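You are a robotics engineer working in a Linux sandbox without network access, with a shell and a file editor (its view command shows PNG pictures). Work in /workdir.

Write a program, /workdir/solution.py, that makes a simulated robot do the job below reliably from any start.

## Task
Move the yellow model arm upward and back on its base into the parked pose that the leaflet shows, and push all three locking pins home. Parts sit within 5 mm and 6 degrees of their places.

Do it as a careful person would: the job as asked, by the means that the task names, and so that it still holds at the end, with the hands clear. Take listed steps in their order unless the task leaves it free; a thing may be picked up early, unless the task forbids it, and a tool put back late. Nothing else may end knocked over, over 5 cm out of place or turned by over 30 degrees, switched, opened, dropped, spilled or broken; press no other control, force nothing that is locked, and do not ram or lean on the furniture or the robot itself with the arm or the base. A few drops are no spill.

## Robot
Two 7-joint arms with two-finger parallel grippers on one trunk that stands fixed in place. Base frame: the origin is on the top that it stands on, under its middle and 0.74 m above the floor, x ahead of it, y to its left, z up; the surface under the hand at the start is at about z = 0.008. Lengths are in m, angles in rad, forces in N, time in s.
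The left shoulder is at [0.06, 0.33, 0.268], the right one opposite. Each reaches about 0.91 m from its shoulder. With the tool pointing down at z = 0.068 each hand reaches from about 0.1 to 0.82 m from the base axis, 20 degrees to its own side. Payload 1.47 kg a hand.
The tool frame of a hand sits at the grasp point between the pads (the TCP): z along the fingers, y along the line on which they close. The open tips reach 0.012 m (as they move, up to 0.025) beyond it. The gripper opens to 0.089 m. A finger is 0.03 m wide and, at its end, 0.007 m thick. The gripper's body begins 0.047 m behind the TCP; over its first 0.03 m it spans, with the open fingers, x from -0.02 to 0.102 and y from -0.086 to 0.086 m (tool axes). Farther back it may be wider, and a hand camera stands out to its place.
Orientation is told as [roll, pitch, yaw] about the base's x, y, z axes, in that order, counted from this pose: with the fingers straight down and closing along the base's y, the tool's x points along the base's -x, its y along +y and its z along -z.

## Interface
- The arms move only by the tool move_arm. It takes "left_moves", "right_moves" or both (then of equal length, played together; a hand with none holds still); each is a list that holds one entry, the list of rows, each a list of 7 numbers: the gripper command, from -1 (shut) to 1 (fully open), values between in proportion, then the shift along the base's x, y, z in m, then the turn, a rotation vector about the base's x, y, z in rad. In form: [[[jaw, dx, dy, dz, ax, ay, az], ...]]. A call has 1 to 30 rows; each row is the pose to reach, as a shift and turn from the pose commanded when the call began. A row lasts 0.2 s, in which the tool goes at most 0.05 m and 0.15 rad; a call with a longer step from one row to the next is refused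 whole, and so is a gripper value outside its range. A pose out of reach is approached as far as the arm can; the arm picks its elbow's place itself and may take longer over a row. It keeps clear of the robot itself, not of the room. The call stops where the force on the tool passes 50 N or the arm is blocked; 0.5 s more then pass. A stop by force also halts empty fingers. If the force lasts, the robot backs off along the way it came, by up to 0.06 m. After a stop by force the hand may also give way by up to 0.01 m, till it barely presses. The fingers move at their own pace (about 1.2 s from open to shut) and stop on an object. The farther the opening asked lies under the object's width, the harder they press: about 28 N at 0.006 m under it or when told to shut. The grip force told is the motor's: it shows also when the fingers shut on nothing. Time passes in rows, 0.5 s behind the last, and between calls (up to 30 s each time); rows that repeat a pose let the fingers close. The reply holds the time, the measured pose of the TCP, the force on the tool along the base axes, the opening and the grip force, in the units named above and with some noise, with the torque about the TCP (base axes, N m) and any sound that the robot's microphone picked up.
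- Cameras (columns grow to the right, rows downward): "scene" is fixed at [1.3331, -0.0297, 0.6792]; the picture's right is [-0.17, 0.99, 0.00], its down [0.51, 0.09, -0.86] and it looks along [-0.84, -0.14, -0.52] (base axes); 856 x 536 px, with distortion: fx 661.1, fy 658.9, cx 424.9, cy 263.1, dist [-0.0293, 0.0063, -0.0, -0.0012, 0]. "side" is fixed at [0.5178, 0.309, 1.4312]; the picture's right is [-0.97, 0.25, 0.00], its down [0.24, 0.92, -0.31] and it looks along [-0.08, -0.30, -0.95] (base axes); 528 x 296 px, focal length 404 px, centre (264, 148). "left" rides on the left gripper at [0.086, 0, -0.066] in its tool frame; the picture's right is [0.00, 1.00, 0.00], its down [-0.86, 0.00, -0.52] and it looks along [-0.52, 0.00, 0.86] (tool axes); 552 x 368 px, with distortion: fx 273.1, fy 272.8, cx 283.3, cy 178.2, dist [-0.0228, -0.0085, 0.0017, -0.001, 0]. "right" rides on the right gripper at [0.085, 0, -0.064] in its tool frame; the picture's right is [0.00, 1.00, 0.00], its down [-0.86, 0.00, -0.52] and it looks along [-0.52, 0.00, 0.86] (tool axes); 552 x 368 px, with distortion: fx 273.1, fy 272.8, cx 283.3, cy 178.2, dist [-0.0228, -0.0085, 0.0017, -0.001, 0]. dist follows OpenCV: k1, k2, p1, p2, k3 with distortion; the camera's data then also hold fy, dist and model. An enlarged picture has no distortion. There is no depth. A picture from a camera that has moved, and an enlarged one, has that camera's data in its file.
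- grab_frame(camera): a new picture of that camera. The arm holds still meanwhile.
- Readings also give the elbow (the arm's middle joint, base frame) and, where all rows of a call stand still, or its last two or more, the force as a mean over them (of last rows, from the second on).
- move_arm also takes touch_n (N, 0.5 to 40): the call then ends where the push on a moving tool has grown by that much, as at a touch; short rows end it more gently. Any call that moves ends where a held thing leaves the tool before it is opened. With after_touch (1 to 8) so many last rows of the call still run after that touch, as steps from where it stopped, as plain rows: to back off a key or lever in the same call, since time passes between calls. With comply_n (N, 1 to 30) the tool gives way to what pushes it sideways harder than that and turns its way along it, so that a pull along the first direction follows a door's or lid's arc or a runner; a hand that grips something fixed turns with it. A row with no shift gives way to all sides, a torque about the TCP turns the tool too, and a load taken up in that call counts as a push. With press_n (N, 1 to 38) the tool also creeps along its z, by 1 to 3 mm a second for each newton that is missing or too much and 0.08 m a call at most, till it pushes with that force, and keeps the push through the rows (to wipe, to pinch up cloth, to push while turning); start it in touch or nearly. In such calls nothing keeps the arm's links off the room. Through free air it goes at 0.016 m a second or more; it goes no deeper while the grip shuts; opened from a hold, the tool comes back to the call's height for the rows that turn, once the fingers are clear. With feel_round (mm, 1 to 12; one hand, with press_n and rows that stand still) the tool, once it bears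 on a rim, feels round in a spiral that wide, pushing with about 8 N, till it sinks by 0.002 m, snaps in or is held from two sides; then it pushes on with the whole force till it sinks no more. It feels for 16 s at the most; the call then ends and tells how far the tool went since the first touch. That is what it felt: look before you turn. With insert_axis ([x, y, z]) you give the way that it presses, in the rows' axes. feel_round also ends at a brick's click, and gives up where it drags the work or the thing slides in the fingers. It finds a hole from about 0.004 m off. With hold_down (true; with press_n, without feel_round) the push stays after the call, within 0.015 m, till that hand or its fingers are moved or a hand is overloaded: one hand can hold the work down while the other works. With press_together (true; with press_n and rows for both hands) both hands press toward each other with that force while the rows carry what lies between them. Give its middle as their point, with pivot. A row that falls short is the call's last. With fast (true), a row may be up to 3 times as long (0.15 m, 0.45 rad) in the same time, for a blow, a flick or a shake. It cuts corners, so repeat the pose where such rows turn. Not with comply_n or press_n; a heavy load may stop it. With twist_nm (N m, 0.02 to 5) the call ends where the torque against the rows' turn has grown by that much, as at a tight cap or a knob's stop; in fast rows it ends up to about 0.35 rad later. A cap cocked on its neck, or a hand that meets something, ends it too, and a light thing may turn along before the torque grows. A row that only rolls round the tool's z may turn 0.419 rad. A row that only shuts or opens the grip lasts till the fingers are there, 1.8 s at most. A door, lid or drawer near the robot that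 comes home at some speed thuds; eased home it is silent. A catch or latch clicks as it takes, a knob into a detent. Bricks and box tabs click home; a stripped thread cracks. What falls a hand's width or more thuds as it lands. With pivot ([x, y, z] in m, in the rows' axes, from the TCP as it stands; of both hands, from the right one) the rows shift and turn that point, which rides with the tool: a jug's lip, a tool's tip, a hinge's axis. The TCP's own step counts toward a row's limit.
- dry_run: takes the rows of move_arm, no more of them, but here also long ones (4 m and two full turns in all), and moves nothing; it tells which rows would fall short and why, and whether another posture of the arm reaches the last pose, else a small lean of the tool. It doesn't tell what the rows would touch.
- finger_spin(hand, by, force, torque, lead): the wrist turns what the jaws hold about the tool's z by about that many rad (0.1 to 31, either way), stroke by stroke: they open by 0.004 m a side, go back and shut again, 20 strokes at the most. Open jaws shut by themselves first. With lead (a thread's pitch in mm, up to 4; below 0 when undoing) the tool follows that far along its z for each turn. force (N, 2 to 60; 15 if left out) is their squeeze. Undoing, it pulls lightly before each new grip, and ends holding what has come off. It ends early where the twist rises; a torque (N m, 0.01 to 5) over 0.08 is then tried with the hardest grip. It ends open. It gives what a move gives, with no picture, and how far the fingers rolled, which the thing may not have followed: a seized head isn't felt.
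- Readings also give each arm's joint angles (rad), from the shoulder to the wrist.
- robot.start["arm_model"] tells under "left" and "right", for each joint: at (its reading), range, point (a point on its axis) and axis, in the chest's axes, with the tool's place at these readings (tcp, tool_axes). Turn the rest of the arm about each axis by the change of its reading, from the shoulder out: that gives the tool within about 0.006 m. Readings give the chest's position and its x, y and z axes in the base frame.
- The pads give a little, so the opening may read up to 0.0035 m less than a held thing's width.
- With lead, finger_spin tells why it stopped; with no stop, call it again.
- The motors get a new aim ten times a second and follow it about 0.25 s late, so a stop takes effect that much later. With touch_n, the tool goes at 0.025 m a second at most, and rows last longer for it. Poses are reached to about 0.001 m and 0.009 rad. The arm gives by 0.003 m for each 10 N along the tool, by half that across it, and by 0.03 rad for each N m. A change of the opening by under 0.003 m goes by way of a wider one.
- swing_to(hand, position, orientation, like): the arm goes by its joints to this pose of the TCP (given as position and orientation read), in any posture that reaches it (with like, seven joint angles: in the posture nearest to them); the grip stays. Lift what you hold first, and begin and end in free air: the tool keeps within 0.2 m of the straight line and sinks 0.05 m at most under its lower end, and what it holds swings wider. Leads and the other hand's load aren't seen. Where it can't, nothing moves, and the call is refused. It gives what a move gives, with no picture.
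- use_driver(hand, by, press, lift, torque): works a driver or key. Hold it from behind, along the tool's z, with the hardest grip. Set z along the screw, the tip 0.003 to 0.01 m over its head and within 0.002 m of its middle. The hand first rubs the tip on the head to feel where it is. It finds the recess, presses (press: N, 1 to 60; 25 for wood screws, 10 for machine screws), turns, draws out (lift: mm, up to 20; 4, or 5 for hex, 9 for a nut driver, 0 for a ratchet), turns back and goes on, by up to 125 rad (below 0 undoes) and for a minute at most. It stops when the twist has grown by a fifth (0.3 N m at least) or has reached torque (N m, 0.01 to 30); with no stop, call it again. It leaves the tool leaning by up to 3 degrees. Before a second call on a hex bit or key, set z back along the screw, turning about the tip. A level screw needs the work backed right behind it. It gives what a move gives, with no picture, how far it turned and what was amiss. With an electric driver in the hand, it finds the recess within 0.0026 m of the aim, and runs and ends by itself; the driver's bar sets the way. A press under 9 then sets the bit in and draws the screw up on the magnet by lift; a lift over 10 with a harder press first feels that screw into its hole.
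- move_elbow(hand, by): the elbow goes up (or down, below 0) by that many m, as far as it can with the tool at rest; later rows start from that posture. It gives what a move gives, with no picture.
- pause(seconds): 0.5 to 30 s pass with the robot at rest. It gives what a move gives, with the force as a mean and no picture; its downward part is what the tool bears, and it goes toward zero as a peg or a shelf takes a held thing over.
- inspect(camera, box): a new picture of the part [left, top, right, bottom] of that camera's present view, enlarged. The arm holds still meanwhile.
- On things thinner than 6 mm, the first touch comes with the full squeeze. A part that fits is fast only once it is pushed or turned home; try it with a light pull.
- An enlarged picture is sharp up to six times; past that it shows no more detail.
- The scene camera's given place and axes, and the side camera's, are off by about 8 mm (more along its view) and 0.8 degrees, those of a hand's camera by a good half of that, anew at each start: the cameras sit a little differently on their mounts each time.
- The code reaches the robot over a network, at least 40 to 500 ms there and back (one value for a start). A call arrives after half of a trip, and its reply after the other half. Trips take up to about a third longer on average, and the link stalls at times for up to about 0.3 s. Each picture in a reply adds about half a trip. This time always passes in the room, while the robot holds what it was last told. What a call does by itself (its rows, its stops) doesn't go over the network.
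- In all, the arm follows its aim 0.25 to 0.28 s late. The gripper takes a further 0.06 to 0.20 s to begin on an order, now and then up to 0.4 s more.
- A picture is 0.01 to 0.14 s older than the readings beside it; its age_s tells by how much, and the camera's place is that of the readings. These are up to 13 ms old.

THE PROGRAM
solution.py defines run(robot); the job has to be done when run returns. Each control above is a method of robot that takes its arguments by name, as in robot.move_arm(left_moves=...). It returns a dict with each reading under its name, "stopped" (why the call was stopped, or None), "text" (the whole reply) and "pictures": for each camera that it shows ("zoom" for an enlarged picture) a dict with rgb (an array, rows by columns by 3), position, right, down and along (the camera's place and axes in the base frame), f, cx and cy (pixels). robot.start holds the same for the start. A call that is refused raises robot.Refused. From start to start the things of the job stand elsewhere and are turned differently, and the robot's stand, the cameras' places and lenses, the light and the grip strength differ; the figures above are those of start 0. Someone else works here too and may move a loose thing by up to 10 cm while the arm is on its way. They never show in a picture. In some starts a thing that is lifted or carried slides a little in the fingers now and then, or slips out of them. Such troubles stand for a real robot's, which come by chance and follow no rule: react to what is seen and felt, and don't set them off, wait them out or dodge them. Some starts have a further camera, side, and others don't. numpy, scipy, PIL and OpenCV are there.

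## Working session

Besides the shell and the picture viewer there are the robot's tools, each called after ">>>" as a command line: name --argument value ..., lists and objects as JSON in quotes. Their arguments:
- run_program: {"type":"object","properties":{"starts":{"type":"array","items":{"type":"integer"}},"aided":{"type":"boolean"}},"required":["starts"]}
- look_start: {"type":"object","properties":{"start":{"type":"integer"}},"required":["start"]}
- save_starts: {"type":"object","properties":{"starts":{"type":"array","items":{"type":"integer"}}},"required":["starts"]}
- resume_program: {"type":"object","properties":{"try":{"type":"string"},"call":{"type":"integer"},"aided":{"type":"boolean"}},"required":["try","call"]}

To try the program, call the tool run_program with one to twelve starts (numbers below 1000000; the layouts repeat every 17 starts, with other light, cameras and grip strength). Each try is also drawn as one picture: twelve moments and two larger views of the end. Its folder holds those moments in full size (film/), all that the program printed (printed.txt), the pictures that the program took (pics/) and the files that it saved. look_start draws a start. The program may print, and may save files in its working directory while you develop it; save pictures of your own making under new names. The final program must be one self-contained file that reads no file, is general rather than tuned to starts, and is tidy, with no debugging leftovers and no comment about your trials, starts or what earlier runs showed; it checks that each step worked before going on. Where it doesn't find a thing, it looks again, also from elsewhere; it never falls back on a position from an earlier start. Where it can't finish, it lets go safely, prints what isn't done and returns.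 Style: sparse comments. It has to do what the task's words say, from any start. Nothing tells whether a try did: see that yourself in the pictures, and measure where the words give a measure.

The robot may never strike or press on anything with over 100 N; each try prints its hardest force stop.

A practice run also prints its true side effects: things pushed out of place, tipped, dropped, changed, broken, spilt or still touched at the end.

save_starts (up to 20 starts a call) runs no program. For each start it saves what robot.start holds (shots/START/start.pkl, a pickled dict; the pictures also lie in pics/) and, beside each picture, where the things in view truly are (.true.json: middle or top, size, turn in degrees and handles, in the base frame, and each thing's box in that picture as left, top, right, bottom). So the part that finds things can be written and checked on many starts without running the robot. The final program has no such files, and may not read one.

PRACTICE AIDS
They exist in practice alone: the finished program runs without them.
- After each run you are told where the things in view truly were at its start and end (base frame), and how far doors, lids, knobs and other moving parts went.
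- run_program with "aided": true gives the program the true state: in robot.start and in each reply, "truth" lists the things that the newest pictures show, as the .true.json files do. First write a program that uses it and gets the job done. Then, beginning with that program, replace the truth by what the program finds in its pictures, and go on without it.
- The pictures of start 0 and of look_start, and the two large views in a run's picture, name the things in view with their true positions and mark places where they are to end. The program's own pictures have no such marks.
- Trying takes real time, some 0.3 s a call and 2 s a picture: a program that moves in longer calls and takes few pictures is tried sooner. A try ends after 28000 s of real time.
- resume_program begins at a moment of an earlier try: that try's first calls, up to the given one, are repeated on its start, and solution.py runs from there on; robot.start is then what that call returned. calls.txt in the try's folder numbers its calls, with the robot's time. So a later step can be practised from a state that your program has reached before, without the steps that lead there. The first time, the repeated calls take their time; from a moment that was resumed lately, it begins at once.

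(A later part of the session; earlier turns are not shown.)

```bash
cd /workdir; ls; ls src dev runs; wc -l src/*.py; cat dev/mk.sh
```

```text
dev
pics
runs
shots
solution.py
src
start0
summ.py
dev:
e1.py
e2.py
e3.py
e4.py
e5.py
fit1.pkl
fitdims.py
geo.py
he5.npy
holes.py
kin.py
kin_.py
lay.py
leaf.py
m2.py
mk.sh
off.py
sheet.py
sim.py
sol.py
t1.py
t2.py
t3.py
t4.py
t5.py
t6.py
t7.py
t_coarse.py
tri.py
vis.py
vkin.py
x1.py
x2.py
xlib.py
z_dev.py

runs:
002_start0
003_start0
004_start5
005_start13
005_start15
005_start7
006_start5
007_start5
008_start5
009_start5
011_start0
012_start0
013_start0
014_start2
014_start5

src:
a_base.py
b_things.py
c_hand.py
d_vision.py
e_plan.py
f_job.py
  158 src/a_base.py
  226 src/b_things.py
  148 src/c_hand.py
  393 src/d_vision.py
  174 src/e_plan.py
  614 src/f_job.py
 1713 total
#!/bin/bash
cd /workdir/src; cat a_base.py b_things.py c_hand.py d_vision.py e_plan.py f_job.py > ../dev/sol.py
if [ "$1" = final ]; then cp ../dev/sol.py ../solution.py; else cat ../dev/sol.py ../dev/z_dev.py > ../solution.py; fi
```

```bash
cd /workdir; cat src/a_base.py src/b_things.py src/c_hand.py
```

```text
"""Park the yellow training arm as its leaflet shows and push the three locking pins home."""
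import warnings
from functools import lru_cache
from itertools import permutations, product

import cv2
import numpy as np
from scipy.ndimage import gaussian_filter1d
from scipy.spatial import ConvexHull
from scipy.spatial.transform import Rotation

MM = 0.001
DEG = np.pi / 180
EX, EY, EZ = np.eye(3)
HANDS = ("left", "right")
TOOL_DOWN = np.diag([-1.0, 1.0, -1.0])


class Trouble(Exception):
    """A step did not go as planned."""


# ---------------------------------------------------------------- geometry

def unit(v):
    v = np.asarray(v, float)
    return v / np.maximum(np.linalg.norm(v, axis=-1, keepdims=True), 1e-12)


def cross(a, b):
    return a[..., [1, 2, 0]] * b[..., [2, 0, 1]] - a[..., [2, 0, 1]] * b[..., [1, 2, 0]]


def rot(v):
    return Rotation.from_rotvec(v).as_matrix()


def rotvec(R):
    return Rotation.from_matrix(R).as_rotvec()


def pose(p=(0, 0, 0), R=np.eye(3)):
    T = np.eye(4)
    T[:3, :3], T[:3, 3] = R, p
    return T


def axes(z, x):
    z = unit(z)
    x = unit(x - z * (x @ z))
    return np.column_stack([x, cross(z, x), z])


def square_to(d):
    return axes(d, np.eye(3)[np.argmin(np.abs(d))])


def place(T, points):
    return np.asarray(points) @ T[:3, :3].T + T[:3, 3]


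def moved(T, shift):
    return pose(T[:3, 3] + shift, T[:3, :3])


def inv(T):
    return np.linalg.inv(T)


def dense(poses, step=0.02, turn=0.08):
    out = [poses[0]]
    for B in poses[1:]:
        A = out[-1]
        d, w = B[:3, 3] - A[:3, 3], rotvec(B[:3, :3] @ A[:3, :3].T)
        n = max(1, int(np.ceil(max(np.linalg.norm(d) / step, np.linalg.norm(w) / turn) - 1e-6)))
        s = np.arange(1, n + 1)[:, None] / n
        out += [pose(p, R) for p, R in zip(A[:3, 3] + s * d, rot(s * w) @ A[:3, :3])]
    return np.array(out)


def circle(u, v, r, n=32):
    a = np.arange(n) * 2 * np.pi / n
    return np.c_[u + r * np.cos(a), v + r * np.sin(a)]


def oblong(u0, u1, v0, v1, cut=0):
    corners = [(u, v, np.sign(u0 + u1 - 2 * u), np.sign(v0 + v1 - 2 * v)) for u in (u0, u1) for v in (v0, v1)]
    return np.unique([p for u, v, a, b in corners for p in ((u + a * cut, v), (u, v + b * cut))], axis=0)


def prism(outline, low, high, axis, bevel=0):
    """Corners in m of a prism given in mm; with a bevel, outline is a function of the inset."""
    layers = [(low, outline), (high, outline)] if not bevel else [
        (low, outline(bevel)), (low + bevel, outline(0)), (high - bevel, outline(0)), (high, outline(bevel))]
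    return np.vstack([np.insert(np.asarray(o, float), axis, h, axis=1) for h, o in layers]) * MM


def box(x0, x1, y0, y1, z0, z1):
    return prism(oblong(x0, x1, y0, y1), z0, z1, 2)


class Solid:
    """A convex body. Its colour is Yellow, blacK, Light, Steel, Red or Grey."""

    def __init__(self, name, corners, colour="G", planes=None):
        self.name, self.corners, self.colour = name, corners, colour
        self.planes = np.unique(ConvexHull(corners).equations.round(7), axis=0) if planes is None else planes
        self.low, self.high = corners.min(0), corners.max(0)

    def at(self, T):
        normals = self.planes[:, :3] @ T[:3, :3].T
        planes = np.c_[normals, self.planes[:, 3] - normals @ T[:3, 3]]
        return Solid(self.name, place(T, self.corners), self.colour, planes)

    def skin(self, spacing):
        points = []
        for a, b, c in self.corners[ConvexHull(self.corners).simplices]:
            n = int(np.ceil(max(map(np.linalg.norm, (b - a, c - b, a - c))) / spacing * 2))
            i, j = np.triu_indices(n + 1)
            points.append(a + np.outer(i, b - a) / n + np.outer(n - j, c - a) / n)
        points = np.vstack(points)
        first = np.unique(np.round(points / spacing), axis=0, return_index=True)[1]
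        return np.vstack([self.corners, points[first]])


def gap(points, radii, solids, enough=0.03):
    """Least free distance from each row of balls to the solids."""
    flat = points.reshape(-1, 3)
    r = np.broadcast_to(radii, points.shape[:-1]).reshape(-1)
    best = np.full(len(flat), enough)
    reach = (r + enough)[:, None]
    low, high = flat - reach, flat + reach
    all_low, all_high = low.min(0), high.max(0)
    for s in solids:
        if (all_high < s.low).any() or (all_low > s.high).any():
            continue
        near = np.flatnonzero(((high > s.low) & (low < s.high)).all(1))
        if len(near):
            d = (flat[near] @ s.planes[:, :3].T + s.planes[:, 3]).max(1) - r[near]
            best[near] = np.minimum(best[near], d)
    return best.reshape(points.shape[:-1]).min(-1)


def first_hit(solids, eye, rays, reach=1e9):
    """Index of the solid that each ray meets first within its reach, or -1."""
    depth = np.full((len(solids) + 1, len(rays)), np.inf)
    depth[-1] = reach
    for i, s in enumerate(solids):
        middle = (s.low + s.high) / 2 - eye
        near = np.flatnonzero(np.linalg.norm(cross(rays, middle), axis=1) < np.linalg.norm(s.high - s.low) / 2)
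        slope = rays[near] @ s.planes[:, :3].T
        t = -(s.planes[:, :3] @ eye + s.planes[:, 3]) / np.where(np.abs(slope) < 1e-12, 1e-12, slope)
        enter, leave = np.where(slope < 0, t, -np.inf).max(1), np.where(slope >= 0, t, np.inf).min(1)
        depth[i, near] = np.where((enter < leave) & (enter > 0), enter, np.inf)
    hit = depth.argmin(0)
    return np.where(hit == len(solids), -1, hit)


# ---------------------------------------------------------------- the things of the job

# Model frame: origin on the table under the turret's axis, x to the pallet, y to the pin side.
# Joints: turret, upper arm, forearm, wrist. Each link's z runs along it.
TURRET, UPPER, FORE, WRIST = range(4)
JOINT_NAMES = ("turret", "upper arm", "forearm", "wrist")
WORKING = np.array([28, -55, -98, -27]) * DEG
PARKED = np.array([0, 18, -148, 35]) * DEG
LINK_LENGTHS = (0.128, 0.170, 0.140)


def rounded(*discs):
    return lambda inset: np.vstack([circle(u, v, r - inset) for u, v, r in discs])


def tapered(disc, half_width, height):
    return lambda inset: np.vstack([rounded(disc)(inset), [[s * (half_width - inset), height] for s in (-1, 1)]])


MODEL = [(link, Solid(name, corners, colour)) for link, name, colour, corners in (
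    (0, "plate", "L", prism(oblong(-105, 255, -99, 185, 4), 0, 8, 2)),
    (0, "flange", "K", prism(oblong(-90, 90, -90, 90, 16), 8, 15, 2)),
    (0, "block", "K", prism(oblong(-76, 76, -76, 76, 14), 15, 56, 2)),
    (1, "disc", "Y", prism(rounded((0, 0, 48), (-52.5, 52.5, 13)), 57, 72, 2, 1.5)),
    (1, "upright", "Y", prism(tapered((0, 128, 42), 42, 72), -26, -2, 1, 2)),
    (1, "motor", "K", prism(rounded((0, 128, 21)), -60, -26, 1, 1.5)),
    (2, "upper", "Y", prism(rounded((0, 0, 30), (0, 170, 23)), 0, 24, 1, 2)),
    (2, "cap", "K", prism(rounded((0, 0, 15)), 23, 28, 1, 1)),
    (2, "cap", "K", prism(rounded((0, 170, 15)), 23, 28, 1, 1)),
    (2, "label", "K", box(-9, 9, 24, 24.2, 56, 114)),
    (3, "elbow", "Y", prism(rounded((0, 0, 42)), -26, -2, 1, 2)),
    (3, "fore", "Y", prism(tapered((0, 140, 14), 21, 36), -26, -2, 1, 2)),
    (3, "motor", "K", prism(rounded((0, 0, 17)), -52, -26, 1, 1.5)),
    (4, "wrist", "K", prism(tapered((0, 0, 15), 12, 24), 0.5, 23.5, 1, 2)),
    (4, "palm", "K", prism(lambda i: oblong(i - 19, 19 - i, 24 + i, 42 - i), 0, 24, 1, 1)),
    (4, "claw", "S", box(5.5, 13.5, 6, 18, 42, 66)),
    (4, "claw", "S", box(-13.5, -5.5, 6, 18, 42, 66)))]

# Name, link, mouth and way in of each hole, in the leaflet's order.
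HOLES = (("turret pin", 1, np.array([-52, 52, 72]) * MM, -EZ),
         ("shoulder pin", 2, np.array([0, 24, 31]) * MM, -EY),
         ("elbow pin", 2, np.array([0, 24, 139]) * MM, -EY))
LOCKED_BY = (TURRET, UPPER, FORE)

# The bench that the model is screwed to, in the model frame.
TABLE = Solid("table", box(-1500, 1500, -700, 250, -60, 0))
FIXTURES = [Solid("pegboard", box(-1500, 1500, -700, -570, 0, 1200)),
            Solid("pallet", box(105, 240, 35, 175, 0, 45)),
            Solid("leaflet", box(100, 800, -570, -100, 0, 290)),
            Solid("leaflet", box(290, 800, -100, 100, 0, 290))]
# The robot's camera post, in the base frame.
POST = [Solid("post", prism(circle(0, 0, 55, 12), 0, 80, 2)),
        Solid("post", box(-125, 85, -50, 50, 60, 125)),
        Solid("post", np.vstack([box(-30, 30, -30, 30, 100, 101), box(-255, -195, -30, 30, 1000, 1001)]))]

# Pin frame: origin in the middle of the head, z to the tip.
HEAD_R, HEAD_HALF, SHAFT_R, PIN_TIP = 9 * MM, 11 * MM, 4 * MM, 55 * MM
SHAFT, PIN_LENGTH = PIN_TIP - HEAD_HALF, PIN_TIP + HEAD_HALF
PIN = [Solid("head", np.vstack([prism(circle(0, 0, r), -z, z, 2) for r, z in ((9, 9.5), (8.6, 10.6), (7.5, 11))]), "R"),
       Solid("shaft", prism(circle(0, 0, 4), 11, 48, 2), "S"),
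       Solid("tip", np.vstack([prism(circle(0, 0, 4), 47.9, 50, 2), prism(circle(0, 0, 2.3), 54.5, 55, 2)]), "S")]
RACK = Solid("rack", prism(oblong(-70, 70, -30, 30, 8), 0, 34, 2))
RACK_PITCH = 50 * MM
RACK_HOLES = np.array([(i * RACK_PITCH, 0, 34 * MM) for i in (-1, 0, 1)])


def link_frames(state):
    """Frames of base, turret, upper arm, forearm and wrist for (x, y, z, yaw, four joints)."""
    def turned(angle, i, j, p=(0, 0, 0)):
        T = pose(p)
        T[i, i] = T[j, j] = np.cos(angle)
        T[j, i], T[i, j] = np.sin(angle), -np.sin(angle)
        return T

    frames = [turned(state[3], 0, 1, state[:3])]
    frames.append(frames[0] @ turned(state[4], 0, 1))
    for length, angle in zip(LINK_LENGTHS, state[5:8]):
        frames.append(frames[-1] @ turned(angle, 0, 2, length * EZ))
    return frames


def model_solids(state):
    frames = link_frames(state)
    return [solid.at(frames[link]) for link, solid in MODEL]


def pin_solids(T):
    return [solid.at(T) for solid in PIN]


# ---------------------------------------------------------------- the robot's body

PAD_HALF = 16 * MM
FULL_WIDTH = 0.089
HAND_CAMERA = pose([0.086, 0, -0.066], axes(np.array([-0.517, 0, 0.856]), EY))


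def fingertip(width):
    """How far the tips reach beyond the TCP."""
    return np.sqrt(0.055 ** 2 - (width / 2 - 0.009) ** 2) - 0.030


@lru_cache(None)
def gripper_solids(width_mm):
    half, tip = width_mm / 2, fingertip(width_mm * MM) / MM
    knuckle = [np.interp(width_mm, (0, 36, 89), v) for v in ((53, 68, 89), (-38, -50, -67))]
    solids = []
    for side in (1, -1):
        mirror = np.array([1, side, 1])
        linkage = [(half + 4, tip - 40), (half + 18, tip - 40), (half + 33, tip - 56), knuckle,
                   (knuckle[0], knuckle[1] - 12), (40, -80), (8, -60)]
        solids += [Solid("pad", box(-16, 16, half, half + 7, tip - 40, tip) * mirror, "K"),
                   Solid("pad", box(-8, 8, half + 7, half + 14, tip - 46, tip - 8) * mirror, "K"),
                   Solid("linkage", prism(linkage, -14, 14, 0) * mirror, "K")]
    return solids + [
        Solid("body", np.vstack([box(-22, 27, -51, 51, -48, -47), box(-37, 37, -51, 51, -152, -100)])),
        Solid("body", box(-58, -34, -17, 17, -119, -81)),
        Solid("body", prism(circle(0, 0, 55, 10), -200, -150, 2)),
        Solid("camera", prism([(75, -77), (97, -66), (109, -87), (88, -103), (35, -130), (35, -112)], -15, 15, 1))]


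@lru_cache(None)
def gripper_skin(width_mm):
    """Points on the gripper and the berth that each needs."""
    grain = {"pad": (5, 0), "linkage": (12, 3), "body": (18, 8), "camera": (12, 6)}
    skins = [(s.skin(grain[s.name][0] * MM), grain[s.name][1] * MM) for s in gripper_solids(width_mm)]
    return np.vstack([p for p, _ in skins]), np.concatenate([np.full(len(p), r) for p, r in skins])


def tool_gap(poses, width, solids, held=None, enough=0.03):
    points, radii = gripper_skin(round(width / MM))
    if held is not None:
        points = np.vstack([points, place(held, np.outer(np.linspace(0, 0.051, 9), EZ))])
        radii = np.r_[radii, HEAD_R, HEAD_R, np.full(7, SHAFT_R)]
    poses = np.asarray(poses)
    return gap(points @ poses[:, :3, :3].transpose(0, 2, 1) + poses[:, None, :3, 3], radii, solids, enough)


class Arm:
    """Kinematics of one arm, for many postures at once."""

    # Balls that cover the links: between which joints, how far along, and radius.
    BALLS = np.array([(0, 0, 0, 0.09), (0, 2, 0.35, 0.085), (0, 2, 0.7, 0.08), (2, 3, 0.5, 0.095),
                      (3, 4, 0.25, 0.08), (3, 4, 0.5, 0.07), (3, 4, 0.75, 0.07), (4, 4, 0, 0.078),
                      (4, 6, 0.5, 0.068), (7, 7, 0, 0.062), (6, 6, 0, 0.052)])

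    def __init__(self, start, hand):
        model = start["arm_model"][hand]
        chest = pose(start["chest position"], np.array(start["chest axes"]).T)
        self.zero, self.limits = np.array(model["at"]), np.array(model["range"])
        self.points = place(chest, model["point"])
        self.axes = unit(np.array(model["axis"]) @ chest[:3, :3].T)
        self.tool = chest @ pose(model["tcp"], rot(rotvec(np.array(model["tool_axes"]).T)))
        self.skew = np.array([np.cross(np.eye(3), a) for a in self.axes])
        x, y = self.points[0, :2] / MM
        self.column = Solid("column", prism(circle(x, y, 68, 16), 0, 300, 2))

    def forward(self, Q):
        d = (Q - self.zero)[..., None, None]
        turns = np.eye(3) + np.sin(d) * self.skew + (1 - np.cos(d)) * (self.skew @ self.skew)
        T, points, directions = np.tile(np.eye(4), (len(Q), 1, 1)), [], []
        for i, point in enumerate(self.points):
            points.append(T[:, :3, :3] @ point + T[:, :3, 3])
            directions.append(T[:, :3, :3] @ self.axes[i])
            T[:, :3, :3] = T[:, :3, :3] @ turns[:, i]
            T[:, :3, 3] = points[-1] - T[:, :3, :3] @ point
        return T @ self.tool, np.stack(points, 1), np.stack(directions, 1)

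    def correction(self, Q, goal, damping=1e-5):
        T, points, directions = self.forward(Q)
        J = np.concatenate([cross(directions, T[:, None, :3, 3] - points), directions], 2)
        error = np.c_[goal[:3, 3] - T[:, :3, 3], rotvec(goal[:3, :3] @ T[:, :3, :3].transpose(0, 2, 1))]
        dq = J @ np.linalg.solve(J.transpose(0, 2, 1) @ J + damping * np.eye(6), error[..., None])
        return dq[..., 0], np.abs(error).max(1)

    def postures(self, goal, near):
        """Postures of the elbow-up kind that reach a pose."""
        rng = np.random.default_rng(0)
        way = goal[:2, 3] - self.points[0, :2]
        heading = np.arctan2(way[1], way[0]) * np.sign(self.axes[0, 2])
        Q = np.array([heading, 0.2, 0, 1.8, 0, 1.0, 0]) + rng.uniform(-1, 1, (60, 7)) * [.9, .7, 1, .6, 2.4, .9, 3]
        Q[0] = near
        for i in range(36):
            dq, error = self.correction(Q, goal, 1e-3 if i < 24 else 1e-5)
            Q = Q + dq / np.maximum(1, np.abs(dq).max(1) / 0.5)[:, None]
            Q = np.clip(Q, self.limits[:, 0] + 0.05, self.limits[:, 1] - 0.05)
        Q = Q[(error < 2e-4) & (np.abs(Q[:, 2]) < 1.5)]
        return Q[np.sort(np.unique(np.round(Q / 0.3), axis=0, return_index=True)[1])]

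    def follow(self, Q, poses):
        """Joint paths along the poses as the robot would take them, and their room to limits and singularities."""
        paths, room = [], np.full(len(Q), 0.5)
        for T in poses:
            before = Q
            for _ in range(2):
                dq, error = self.correction(Q, T)
                Q = Q + np.clip(dq, -1, 1)
            room = np.minimum(room, np.minimum(Q - self.limits[:, 0], self.limits[:, 1] - Q).min(1))
            room = np.minimum(room, np.minimum(1.15 - np.abs(Q[:, 3] - 1.77), 0.45 - np.abs(Q - before).max(1)))
            room[error > 0.01] = -1
            paths.append(Q)
        return np.stack(paths, 1), room

    def balls(self, Q):
        T, points, _ = self.forward(Q)
        points = np.concatenate([points, (points[:, 6] - 0.097 * T[:, :3, 2])[:, None]], 1)
        a, b, share, radii = self.BALLS.T
        a, b = points[:, a.astype(int)], points[:, b.astype(int)]
        return T, a + (b - a) * share[:, None], radii

    def link_gap(self, Q, solids):
        T, centres, radii = self.balls(Q)
        hand = np.array([[0, 0, -0.01], [0, 0, -0.08], [0.085, 0, -0.085]]) @ T[:, :3, :3].transpose(0, 2, 1)
        far = np.concatenate([centres[:, 7:], hand + T[:, None, :3, 3]], 1)
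        reach = np.r_[radii[7:], 0.035, 0.055, 0.03][:, None] + radii[:3] - 0.015
        own = (np.linalg.norm(far[:, :, None] - centres[:, None, :3], axis=3) - reach).min((1, 2))
        return np.minimum.reduce([gap(centres[:, 1:], radii[1:], solids, 0.06), own,
                                  gap(centres[:, 6:], radii[6:], [self.column], 0.06)])

    def solids(self, q, width):
        T, centres, radii = self.balls(q[None])
        ball = unit([p for p in np.ndindex(3, 3, 3) if p != (1, 1, 1)] - np.ones(3)) * 1.1
        return ([Solid("arm", c + r * ball) for c, r in zip(centres[0], radii)] + [self.column]
                + [s.at(T[0]) for s in gripper_solids(round(width / MM))])


# ---------------------------------------------------------------- moving a hand

class Hand:
    """One arm of the robot: its readings, its moves and the planning of them."""

    def __init__(self, job, name):
        self.job, self.name = job, name
        self.arm = Arm(job.robot.start, name)
        self.aim = self.pose
        self.opening = FULL_WIDTH if self.width > 0.085 else self.width
        self.held = None

    def read(self, what):
        return np.array(self.job.state[f"{self.name}_{what}"], float)

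    @property
    def pose(self):
        return pose(self.read("position"), Rotation.from_euler("xyz", self.read("orientation")).as_matrix() @ TOOL_DOWN)

    @property
    def joints(self):
        return self.read("joint angles")

    @property
    def width(self):
        return float(np.clip(self.read("width"), 0, FULL_WIDTH))

    def rows(self, poses):
        jaw, turn, rows = 2 * self.opening / FULL_WIDTH - 1, np.zeros(3), []
        for T in poses:
            short = rotvec(T[:3, :3] @ self.aim[:3, :3].T)
            turn = min(short, short - 2 * np.pi * unit(short), key=lambda w: np.linalg.norm(w - turn))
            rows.append([float(v) for v in (jaw, *(T[:3, 3] - self.aim[:3, 3]), *turn)])
        return {f"{self.name}_moves": [rows]}

    def move(self, poses, step=0.03, turn=0.12, settle=0, **options):
        """Go straight through the poses. Returns why the robot stopped early, or None."""
        todo = list(dense([self.aim, *poses], step, turn)[1:]) + [poses[-1]] * settle
        while todo:
            count = next((i for i, T in enumerate(todo[:30]) if np.trace(T[:3, :3] @ self.aim[:3, :3].T) < 0), 30)
            part, todo = todo[:count], todo[count:]
            self.job.state = self.job.robot.move_arm(**self.rows(part), **options)
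            stopped = self.job.state["stopped"]
            self.aim = self.pose if stopped or "press_n" in options else part[-1]
            if stopped:
                return stopped
        return None

    def go(self, poses, **options):
        stopped = self.move(poses, **options)
        if stopped:
            raise Trouble(f"the {self.name} hand was stopped: {stopped}")
        if np.linalg.norm(self.pose[:3, 3] - self.aim[:3, 3]) > 0.012:
            self.aim = self.pose
            raise Trouble(f"the {self.name} hand fell short")

    def grip(self, width):
        if abs(width - self.opening) > 1e-4:
            self.opening = width
            self.move([self.aim], settle=1)

    def reaches(self, poses):
        reply = self.job.robot.dry_run(**self.rows(poses))
        return not any("fall short" in key for key in reply)

    def rate(self, Q, poses, solids, berth=0.005):
        """Run from these postures through the poses: first and last postures and costs of those that can, best first."""
        paths, room = self.arm.follow(Q, dense(poses, 0.035, 0.15))
        paths, room = paths[room > 12 * berth], room[room > 12 * berth]
        if not len(paths):
            return []
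        free = self.arm.link_gap(paths.reshape(-1, 7), solids).reshape(len(paths), -1).min(1)
        cost = (1.5 * (1 - free / 0.06) ** 2 + 1.5 * (1 - np.minimum(room / 0.3, 1)) ** 2
                + 0.3 * np.abs(paths[:, :, 2]).max(1) + 0.3 * (paths[:, :, 5].min(1) < 0)
                + 0.05 * np.abs(paths[:, 0] - self.joints).sum(1))
        return [(cost[i], paths[i, 0], paths[i, -1]) for i in np.argsort(cost) if free[i] > berth]

    def options(self, poses, solids):
        Q = self.arm.postures(poses[0], self.joints)
        return self.rate(Q, poses, solids) if len(Q) else []

    def can_follow(self, poses, solids):
        return bool(self.rate(self.joints[None], [self.aim, *poses], solids, 0))

    def joint_route(self, goal, solids):
        """Corners of a free way in joint space, by two trees that grow toward each other."""
        def margins(Q):
            return np.c_[self.arm.link_gap(Q, solids),
                         tool_gap(self.arm.forward(Q)[0], self.width, solids + [self.arm.column])]

        ends = np.array([self.joints, goal])
        tight = np.minimum(margins(ends) - 0.003, 0.02)

        def free(a, b):
            Q = np.linspace(a, b, int(np.abs(b - a).max() / 0.05) + 2)
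            away = np.abs(Q[:, None] - ends).max(2)
            need = np.minimum((tight + 0.04 * away[..., None]).min(1), 0.02)
            return all((margins(Q[i::4]) >= need[i::4]).all() for i in (2, 0, 1, 3) if i < len(Q))

        if free(*ends):
            return ends
        rng = np.random.default_rng(1)
        weights = np.array([2, 2, 1.5, 1.5, 1, 1, 0.5])
        trees = [[[ends[0]]], [[ends[1]]]]
        for i in range(1200):
            share = rng.uniform()
            target = ends[0] * share + ends[1] * (1 - share) + rng.normal(size=7) * (0.3 + i / 800)
            target = np.clip(target, self.arm.limits[:, 0] + 0.1, self.arm.limits[:, 1] - 0.1)
            grown = []
            for tree in trees[::1 if i % 2 else -1]:
                branch = min(tree, key=lambda b: np.linalg.norm((b[-1] - target) * weights))
                if not grown:
                    target = branch[-1] + (target - branch[-1]) / max(1, np.abs(target - branch[-1]).max() / 0.7)
                if not free(branch[-1], target):
                    break
                tree.append(branch + [target])
                grown.append(tree)
            if len(grown) == 2:
                corners, route = trees[0][-1] + trees[1][-1][-2::-1], [ends[0]]
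                while len(corners) > 1:
                    skip = next(k for k in range(len(corners) - 1, 0, -1) if k == 1 or free(corners[0], corners[k]))
                    corners = corners[skip:]
                    route.append(corners[0])
                return route
        raise Trouble(f"the {self.name} arm finds no free way")

    def swing(self, goal, solids):
        """Go to a posture by the joints, in short legs so that the arm keeps to the planned way."""
        if np.abs(goal - self.joints).max() < 0.03:
            return
        route = self.joint_route(goal, solids)
        for a, b in zip(route, route[1:]):
            legs = int(np.abs((b - a) * [2, 2, 1.5, 1.5, 1, 1, 0.7]).max() / 0.9) + 1
            for q in np.linspace(a, b, legs + 1)[1:]:
                T = self.arm.forward(q[None])[0][0]
                with warnings.catch_warnings():
                    warnings.simplefilter("ignore")
                    angles = Rotation.from_matrix(T[:3, :3] @ TOOL_DOWN).as_euler("xyz")
                try:
                    self.job.state = self.job.robot.swing_to(
                        hand=self.name, position=T[:3, 3].tolist(), orientation=angles.tolist(), like=q.tolist())
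                except self.job.robot.Refused as refusal:
                    raise Trouble(f"the {self.name} arm would not swing: {refusal}")
                self.aim = self.pose
                if self.job.state["stopped"]:
                    raise Trouble(f"the {self.name} arm was stopped: {self.job.state['stopped']}")
```

```bash
cd /workdir; cat src/d_vision.py
```

```text
# ---------------------------------------------------------------- seeing

CAMERAS = ("scene", "side", "left", "right")


def yellowness(rgb):
    r, g, b = np.moveaxis(rgb, -1, 0)
    return (np.minimum(r, 1.25 * g) - b - np.maximum(g - 1.05 * r, 0) * 2) / (np.maximum(r, g) + 10)


def redness(rgb):
    r, g, b = np.moveaxis(rgb, -1, 0)
    return (r - np.maximum(g, b) - np.maximum(g - b, 0)) / (r + 28)


def sample(image, uv):
    flat = uv.reshape(-1, uv.shape[-2], 2).astype(np.float32)
    values = cv2.remap(image, flat, None, cv2.INTER_LINEAR, borderMode=cv2.BORDER_REPLICATE)
    return values.reshape(uv.shape[:-1] + image.shape[2:])


class View:
    """A picture with its camera, and the screens: solids that may hide things in it."""

    def __init__(self, picture, camera, screens=()):
        self.camera, self.screens = camera, list(screens)
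        self.rgb = picture["rgb"].astype(np.float32)
        self.size = np.array(self.rgb.shape[1::-1])
        turn = np.column_stack([picture[k] for k in ("right", "down", "along")])
        self.frame = self.told = pose(picture["position"], rot(rotvec(turn)))
        self.focal = np.array([picture["f"], picture.get("fy", picture["f"])], float)
        self.centre = np.array([picture["cx"], picture["cy"]], float)
        self.dist = np.array(picture.get("dist", np.zeros(5)), float)

    def correct(self, error):
        self.frame = self.told @ pose(error[:3], rot(error[3:]))
        return self

    @property
    def eye(self):
        return self.frame[:3, 3]

    def scale(self, point):
        """Pixels a metre at a point."""
        return self.focal[0] / max((point - self.eye) @ self.frame[:3, 2], 0.02)

    def project(self, points):
        q = (points - self.eye) @ self.frame[:3, :3]
        x, y = np.moveaxis(q[..., :2] / np.maximum(q[..., 2:], 1e-3), -1, 0)
        k1, k2, p1, p2 = self.dist[:4]
        r = np.minimum(x * x + y * y, 2.5)
        gain = 1 + k1 * r + k2 * r * r
        bent = np.stack([x * gain + 2 * p1 * x * y + p2 * (r + 2 * x * x),
                         y * gain + 2 * p2 * x * y + p1 * (r + 2 * y * y)], -1)
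        return bent * self.focal + self.centre

    def rays(self, uv):
        flat = ((np.asarray(uv, float) - self.centre) / self.focal).reshape(-1, 1, 2)
        straight = cv2.undistortPoints(flat, np.eye(3), self.dist)[:, 0]
        return unit(np.c_[straight, np.ones(len(straight))] @ self.frame[:3, :3].T)

    def inside(self, uv, border=0):
        return ((uv >= border) & (uv <= self.size - 1 - border)).all(-1)

    def shows(self, points):
        """Which points are in the picture and not behind a screen."""
        clear = first_hit(self.screens, self.eye, unit(points - self.eye), np.linalg.norm(points - self.eye, axis=1)) < 0
        return clear & self.inside(self.project(points), 4)

    def miss(self, point, through):
        """How far a point is from the line of sight through another."""
        return np.linalg.norm(cross(unit(through - self.eye), point - self.eye))


def outline_marks(view, solids, spacing):
    """Points on the visible outlines: solid, place, pixel, outward normal, and the colours on both sides."""
    found = []
    for i, solid in enumerate(solids):
        q = (solid.corners - view.eye) @ view.frame[:3, :3]
        if q[:, 2].min() < 0.02:
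            continue
        flat = q[:, :2] / q[:, 2:] * view.focal
        a = ConvexHull(flat).vertices
        b = np.roll(a, -1)
        run = np.r_[0, np.cumsum(np.linalg.norm(flat[b] - flat[a], axis=1))]
        at = np.arange(min(spacing, run[-1]) / 2, run[-1], spacing)
        j = np.searchsorted(run, at) - 1
        edge = solid.corners[b[j]] - solid.corners[a[j]]
        points = solid.corners[a[j]] + edge * ((at - run[j]) / np.diff(run)[j])[:, None]
        uv = view.project(points)
        along = unit(view.project(points + edge * 1e-3) - uv)
        found.append(np.c_[np.full(len(at), i), points, uv, along[:, 1], -along[:, 0]])
    marks = np.vstack(found + [np.zeros((0, 8))])
    marks = marks[view.inside(marks[:, 4:6], 4)]
    index, uv, normal = marks[:, 0].astype(int), marks[:, 4:6], marks[:, 6:8]
    world = solids + view.screens
    colours = np.array([s.colour for s in world] + ["G"])
    steps = np.array([-0.06, -0.3, 0.3, 0.6])[:, None, None] * spacing
    hits = first_hit(world, view.eye, view.rays(uv + normal * steps)).reshape(4, -1) if len(uv) else np.zeros((4, 0), int)
    own, inner, outer, beyond = colours[hits]
    keep = (hits[0] == index) & (inner == own) & (outer != own) & (beyond == outer)
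    return index[keep], marks[keep, 1:4], uv[keep], normal[keep], own[keep], outer[keep]


def edge_offsets(view, uv, normal, inner, outer, reach):
    """How far along each normal the picture shows the expected edge, and whether it shows one."""
    t = np.arange(-np.ceil(reach) - 2, np.ceil(reach) + 2.01, 0.5)
    profile = gaussian_filter1d(sample(view.rgb, uv[:, None] + t[:, None] * normal[:, None]), 1.4, axis=1)
    change = np.linalg.norm(np.gradient(profile, axis=1), axis=2)
    strength = plain = change / (profile.mean(2) + 15) * 0.6
    for colour, feature in (("K", -np.log(profile.mean(2) + 15)),
                            ("Y", 2 * np.clip(yellowness(profile), 0.15, 0.8)),
                            ("R", 2 * np.clip(redness(profile), 0.1, 0.7))):
        sign = ((outer == colour) * 1.0 - (inner == colour))[:, None]
        strength = np.where(sign != 0, sign * np.gradient(feature, axis=1) + 0.4 * (colour == "R") * plain, strength)
    strength[:, np.abs(t) > reach] = 0
    rows = np.arange(len(uv))
    j = (strength * np.exp(-0.5 * (t / reach) ** 2)).argmax(1)
    seen = strength[rows, j] > 0.03
    j = np.where(np.abs(np.arange(len(t)) - j[:, None]) <= 2, change, 0).argmax(1).clip(1, len(t) - 2)
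    a, b, c = change[rows, j - 1], change[rows, j], change[rows, j + 1]
    return t[j] + 0.5 * np.clip(0.5 * (a - c) / np.minimum(a - 2 * b + c, -1e-6), -1, 1), seen


class Fit:
    """Parameters of jointed parts, fitted so that their outlines lie on the edges in some views.

    The parts named as shiny count only once the search is narrow, as their gleams would mislead it.
    """

    def __init__(self, parts, arrange, mean, cov, views, reaches, grain, start=None, shiny=()):
        root = np.linalg.cholesky(cov)
        links = np.array([link for link, _ in parts])
        self.x = np.array(mean if start is None else start, float)
        self.cov, self.names, self.good = cov, np.array([]), np.array([], bool)
        for reach in reaches:
            frames = np.array(arrange(self.x))
            solids = [solid.at(frames[link]) for link, solid in parts]
            data, names, shown = [], [], []
            for view in views:
                pixel = max(1.0, grain * view.scale(frames[0][:3, 3]))
                index, points, uv, normal, inner, outer = outline_marks(view, solids, 5 * pixel)
                if len(index):
                    offset, seen = edge_offsets(view, uv, normal, inner, outer, reach * pixel)
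                    local = inv(frames)[links[index]] @ np.c_[points, np.ones(len(index))][..., None]
                    data.append((view, links[index], local, uv + offset[:, None] * normal, normal / pixel))
                    names += [solids[i].name for i in index]
                    shown += [found and (reach < 5 or solids[i].name not in shiny) for found, i in zip(seen, index)]
            if not data:
                return

            def misses(x):
                at = np.array(arrange(x))
                return np.concatenate([((v.project((at[k] @ p)[:, :3, 0]) - edge) * n).sum(1) for v, k, p, edge, n in data])

            miss = misses(self.x)
            J = np.column_stack([(misses(self.x + column * 1e-3) - miss) * 1e3 for column in root.T])
            drift, step = np.linalg.solve(root, self.x - mean), np.zeros(len(mean))
            for _ in range(8):
                weight = np.array(shown) / (1 + ((miss + J @ step) / (0.2 * reach)) ** 2) / 4
                information = J.T @ (J * weight[:, None]) + np.eye(len(mean))
                step = np.linalg.solve(information, -J.T @ (weight * miss) - drift)
            self.x = self.x + root @ step
            self.cov = root @ inv(information) @ root.T
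            self.names, self.good = np.array(names), np.array(shown) & (np.abs(miss + J @ step) < 1)
        arrange(self.x)

    def support(self, *names):
        """The share of these parts' outline that the pictures bear out."""
        chosen = np.isin(self.names, names)
        return self.good[chosen].sum() / (chosen.sum() + 4)


def search_model(views):
    """Rough places (x, y, z, yaw) at which the model's colours agree with the pictures, best first."""
    frames = link_frames(np.r_[0, 0, 0, 0, WORKING])
    yellow = np.vstack([place(frames[1], np.c_[circle(0, 0, 0.036, 6), np.full(6, 0.066)]),
                        place(frames[1], np.insert(circle(0, 0.128, 0.034, 5), 1, -0.014, axis=1)),
                        place(frames[2], np.outer([0.04, 0.07, 0.1, 0.13], EZ) + [0.017, 0.012, 0]),
                        place(frames[2], np.outer([0.04, 0.07, 0.1, 0.13], EZ) + [-0.017, 0.012, 0]),
                        place(frames[3], np.insert(circle(0, 0, 0.034, 6), 1, -0.014, axis=1)),
                        place(frames[3], np.outer(np.linspace(0.05, 0.12, 6), EZ) - 0.014 * EY)])
    dark = np.vstack([np.c_[circle(0, 0, 0.075, 10), np.full(10, 0.025)], place(frames[4], [[0, 0.012, 0.03]] * 2)])
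    points = np.vstack([yellow, dark])
    maps = []
    for view in views:
        blur = 0.005 * view.focal[0] / np.linalg.norm(view.eye - [0.4, 0, 0.1])
        is_yellow = (yellowness(view.rgb) > 0.45) * 1.0
        is_dark = np.maximum(view.rgb.max(2) < 0.5 * np.median(view.rgb), 0.6 * is_yellow)
        maps.append([cv2.GaussianBlur(np.float32(m), (0, 0), blur) for m in (is_yellow, is_dark)])

    def score(places):
        world = points @ rot(np.outer(places[:, 2], EZ)).transpose(0, 2, 1) + np.c_[places[:, :2], 0 * places[:, 0]][:, None]
        total = 0
        for view, (is_yellow, is_dark) in zip(views, maps):
            uv = view.project(world)
            shown = np.hstack([sample(is_yellow, uv[:, :len(yellow)]), sample(is_dark, uv[:, len(yellow):])])
            total = total + (shown * view.inside(uv)).mean(1) * (1 if view.camera == "scene" else 0.4)
        return total

    grid = np.mgrid[0.1:0.8:0.015, -0.55:0.5:0.015, 0:2 * np.pi:12 * DEG].reshape(3, -1).T
    scores = np.concatenate([score(part) for part in np.array_split(grid, 40)])
    for _ in range(25):
        best = grid[scores.argmax()]
        scores[(np.abs(grid[:, :2] - best[:2]).max(1) < 0.02) & (np.cos(grid[:, 2] - best[2]) > 0.95)] = 0
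        yield np.r_[best[:2], 0, best[2]]


class Scene:
    """What is known of the model (place and joints) and of the errors of the cameras' mounts."""

    @classmethod
    def locate(cls, views):
        for where in search_model(views):
            scene = cls(where)
            fit = scene.fit(views, (16, 12, 10, 8, 6, 4, 3, 2, 2))
            if min(fit.support("upper"), fit.support("elbow", "fore"), fit.support("block", "flange")) > 0.6:
                scene.accept(fit)
                return scene
        return None

    def __init__(self, where):
        self.x = np.r_[where, WORKING, np.zeros(24)]
        fixed, riding = [0.008, 0.008, 0.012] + [0.012] * 3, [0.005, 0.005, 0.007] + [0.007] * 3
        self.cov = np.diag(np.r_[0.03, 0.03, 0.002, 0.2, [2 * DEG] * 4, fixed, fixed, riding, riding] ** 2)

    @property
    def joints(self):
        return self.x[4:8]

    @property
    def frames(self):
        return link_frames(self.x)

    def correct(self, view, x=None):
        first = 8 + 6 * CAMERAS.index(view.camera)
        return view.correct((self.x if x is None else x)[first:first + 6])

    def expect(self, joint, angle):
        """A joint was moved, which may have shifted the others a little."""
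        self.x[4 + joint] = angle
        self.cov[4:8, 4:8] += np.diag((np.array([3, 1.5, 1.5, 2]) * DEG) ** 2)
        self.cov[4 + joint, 4 + joint] += (5 * DEG) ** 2

    def fit(self, views, reaches, start=None):
        def arrange(x):
            for view in views:
                self.correct(view, x)
            return link_frames(x)

        return Fit(MODEL, arrange, self.x, self.cov, views, reaches, 0.5 * MM, start)

    def accept(self, fit):
        self.x, self.cov = fit.x, fit.cov + np.diag(np.r_[[1e-4] * 4, [1e-3] * 4, [1e-4] * 24] ** 2)


def red_heads(view):
    """Red blobs of about a pin head's size: where each lies if it is on the table, and where by its size."""
    mask = cv2.morphologyEx(np.uint8(redness(cv2.blur(view.rgb, (2, 2))) > 0.3), cv2.MORPH_CLOSE, np.ones((3, 3)))
    cv2.drawContours(mask, cv2.findContours(mask, cv2.RETR_EXTERNAL, cv2.CHAIN_APPROX_SIMPLE)[0], -1, 1, -1)
    depth = cv2.distanceTransform(mask, cv2.DIST_L2, cv2.DIST_MASK_PRECISE)
    pixels = np.argwhere(mask)[:, ::-1]
    inset = depth[mask > 0]
    heads = []
    while len(pixels) and inset.max() > 1.9:
        radius, away = inset.max(), np.linalg.norm(pixels - pixels[inset.argmax()], axis=1)
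        ray = view.rays(pixels[(away < 1.4 * radius) & (inset > 0.45 * radius)].mean(0))[0]
        keep = away > 1.7 * radius + 2
        pixels, inset = pixels[keep], inset[keep]
        if ray[2] < -0.15:
            head = view.eye + ray * (HEAD_R - view.eye[2]) / ray[2]
            size = radius / view.scale(head) / HEAD_R
            if 0.55 < size < 1.6:
                heads.append((head, view.eye + (head - view.eye) / max(size, 1)))
    return heads


def pin_pose(head, direction):
    """A pin's frame, with x as nearly downward as it can be."""
    return pose(head, axes(direction, -EZ) if abs(direction[2]) < 0.99 else square_to(direction))


def fit_pin(view, start, spread, reaches, shiny=()):
    """The pin pose near the start that fits the view, and the fit. Spread: x, y, z, roll, pitch."""
    def nudged(x):
        return start @ pose(x[:3], rot(np.r_[x[3:], 0]))

    fit = Fit([(0, s) for s in PIN], lambda x: [nudged(x)], np.zeros(5), np.diag(np.square(spread)),
              [view], reaches, 0.22 * MM, shiny=shiny)
    return nudged(fit.x), fit


def shaft_evidence(view, head, ways):
    """How clearly a streak as wide as a shaft runs from the head in each direction."""
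    smooth = np.log(cv2.GaussianBlur(view.rgb, (0, 0), max(0.6, 0.25 * MM * view.scale(head))) + 15)
    along, across = np.arange(20, 50) * MM, np.arange(-6, 6.1, 0.5) * MM
    sides = unit(cross(ways, head - view.eye))
    strips = head + ways[:, None, None] * along[:, None, None] + sides[:, None, None] * across[:, None]
    profiles = sample(smooth, view.project(strips)).reshape(len(ways), 3, 10, -1, 3).mean(2)
    steps = np.abs(np.diff(profiles, axis=2)).mean(3)
    streak = np.minimum(steps[..., :12].sum(2), steps[..., 12:].sum(2))
    return np.where(view.shows(strips[:, 5::10, 12].reshape(-1, 3)).reshape(-1, 3), streak, 0.12).min(1)


def loose_pin(view, near):
    """The pose of the pin whose head shows about there, or None. Most pins lie flat on the table."""
    heads = [h for h in red_heads(view) if view.miss(near, h[0]) < 0.02]
    if not heads:
        return None
    low, high = min(heads, key=lambda h: view.miss(near, h[0]))
    azimuth, found = np.arange(0, 360, 2) * DEG, []
    for head, rise, count, penalty in ((low, 0, 3, 0), (high, 0, 1, 0.05), (low, -20, 1, 0.15), (low, 15, 1, 0.15),
                                       (high, 40, 2, 0.2), (high, -45, 2, 0.2), (low, 89, 1, 0.15)):
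        if found and max(found)[0] > 1.2:
            break
        ways = rot(np.outer(azimuth, EZ)) @ rot(-rise * DEG * EY) @ EX
        streak = shaft_evidence(view, head, ways)
        for _ in range(count):
            start = pin_pose(head, ways[streak.argmax()])
            streak[np.cos(azimuth - azimuth[streak.argmax()]) > 0.97] = 0
            pin, fit = fit_pin(view, start, (0.003, 0.004, 0.004, 0.3, 0.08), (12, 8, 6, 5, 5, 3), ("shaft", "tip"))
            shaft = 0.3 if rise > 80 else shaft_evidence(view, pin[:3, 3], pin[None, :3, 2])[0]
            found.append((fit.support("head") + 0.8 * shaft / (shaft + 0.2) - penalty, len(found), pin))
    worth, _, pin = max(found)
    if worth < 0.85:
        return None
    head, way = pin[:3, 3], pin[:3, 2]
    below = [s.high[2] for s in view.screens if gap(np.r_[head[:2], s.high[2]][None], 0, [s]) < 0.001]
    resting = max([0] + [z for z in below if z < head[2]])
    resting += HEAD_R * np.hypot(*way[:2]) + HEAD_HALF * max(abs(way[2]) - 0.1, 0)
    if abs(head[2] - resting) < 0.003 + 0.01 * (view.eye[2] - head[2]):
        head = view.eye + (head - view.eye) * (resting - view.eye[2]) / (head[2] - view.eye[2])
    return pin_pose(head, way)


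def held_pin(view, tool, grasp):
    """The pin's pose in the tool frame, which the pads keep in their middle plane; None if it isn't seen."""
    found = []
    for slides, pitches, loose in (((0,), range(-8, 9, 4), 0.002), ((-8, -4, 0, 4, 8), range(-32, 33, 4), 0.005)):
        for slide, pitch in product(slides, pitches):
            start = tool @ grasp @ pose((slide * MM, 0, 0), rot(pitch * DEG * EY))
            pin, fit = fit_pin(view, start, (loose, 0.0007, loose, 0.012, 0.05), (12, 8, 5, 3, 2))
            worth = (2 * fit.support("head") + fit.support("shaft") + 2 * fit.support("tip")) / 5
            found.append((worth - 0.001 * abs(pitch), len(found), pin))
        if max(found)[0] > 0.6:
            break
    worth, _, pin = max(found)
    pin, flat = inv(tool) @ pin, np.array([1, 0, 1])
    return pose(pin[:3, 3] * flat, axes(pin[:3, 2] * flat, grasp[:3, 0])) if worth > 0.4 else None


def seated_depth(view, hole):
    """How deep a pin's tip is in a hole, from where its head shows; None if no head shows on the hole's line."""
    red = redness(view.rgb) > 0.33
    best = (0.6, None)
    for depth in np.arange(0.008, SHAFT + 0.0021, 0.001):
        outline = cv2.convexHull(np.int32(view.project(place(hole, PIN[0].corners + (depth - PIN_TIP) * EZ))))
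        head = cv2.fillConvexPoly(np.zeros(red.shape, np.uint8), outline, 1) > 0
        if head.any() and red[head].mean() > best[0]:
            best = (red[head].mean(), depth)
    return best[1]


def rack_holes(view, model):
    """Dark round spots on the bench at the height of the rack's top."""
    grid = np.moveaxis(np.mgrid[-650:100, -450:270, 34:35][..., 0], 0, -1) * MM
    points = place(model, grid)
    uv = view.project(points)
    light = cv2.GaussianBlur(sample(view.rgb.mean(2), uv) * view.inside(uv), (0, 0), 1.2) + 5
    ring = np.array([np.roll(light, shift, (0, 1)) for shift in circle(0, 0, 9, 12).round().astype(int)])
    contrast = np.float32(ring.min(0) / light * (ring.min(0) > 0.7 * ring.max(0)))
    count, labels = cv2.connectedComponents(np.uint8(contrast > 1.5))
    return [points[labels == i].mean(0) for i in range(1, count) if (labels == i).sum() > 12]


def find_rack(view, holes):
    """The rack's pose from two or three of its holes and the rim of its top, or None."""
    rim = np.array([(x, y, 0, np.sign(y)) for x in range(-60, 61, 8) for y in (-30, 30)]
                   + [(x, y, np.sign(x), 0) for x in (-70, 70) for y in range(-21, 22, 3)], float)
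    probes = np.insert(rim[:, :2] + rim[:, 2:] * np.array([-7, -2.5, 2.5])[:, None, None], 2, 34, axis=2) * MM
    best = (0.5, None)
    for a, b in permutations(holes, 2):
        if abs(np.linalg.norm(b - a) - RACK_PITCH) > 0.002 and abs(np.linalg.norm(b - a) - 2 * RACK_PITCH) > 0.003:
            continue
        rack = pose((a + unit(b - a) * RACK_PITCH) * (1, 1, 0), axes(EZ, b - a))
        points, spots = place(rack, probes), place(rack, RACK_HOLES)
        shown = view.shows(points[2])
        deep, inner, outer = np.log(sample(cv2.blur(view.rgb, (2, 2)), view.project(points)) + 15)
        edge = np.linalg.norm(outer - inner, axis=1) > 0.03 + 1.5 * np.linalg.norm(inner - deep, axis=1)
        dark = np.linalg.norm(spots[:, None] - holes, axis=2).min(1) < 0.003
        worth = edge[shown].sum() / (shown.sum() + 6) + (0.2 if dark.all() else -0.1 * view.shows(spots[~dark]).sum())
        best = max(best, (worth, rack), key=lambda found: found[0])
    return best[1]
```

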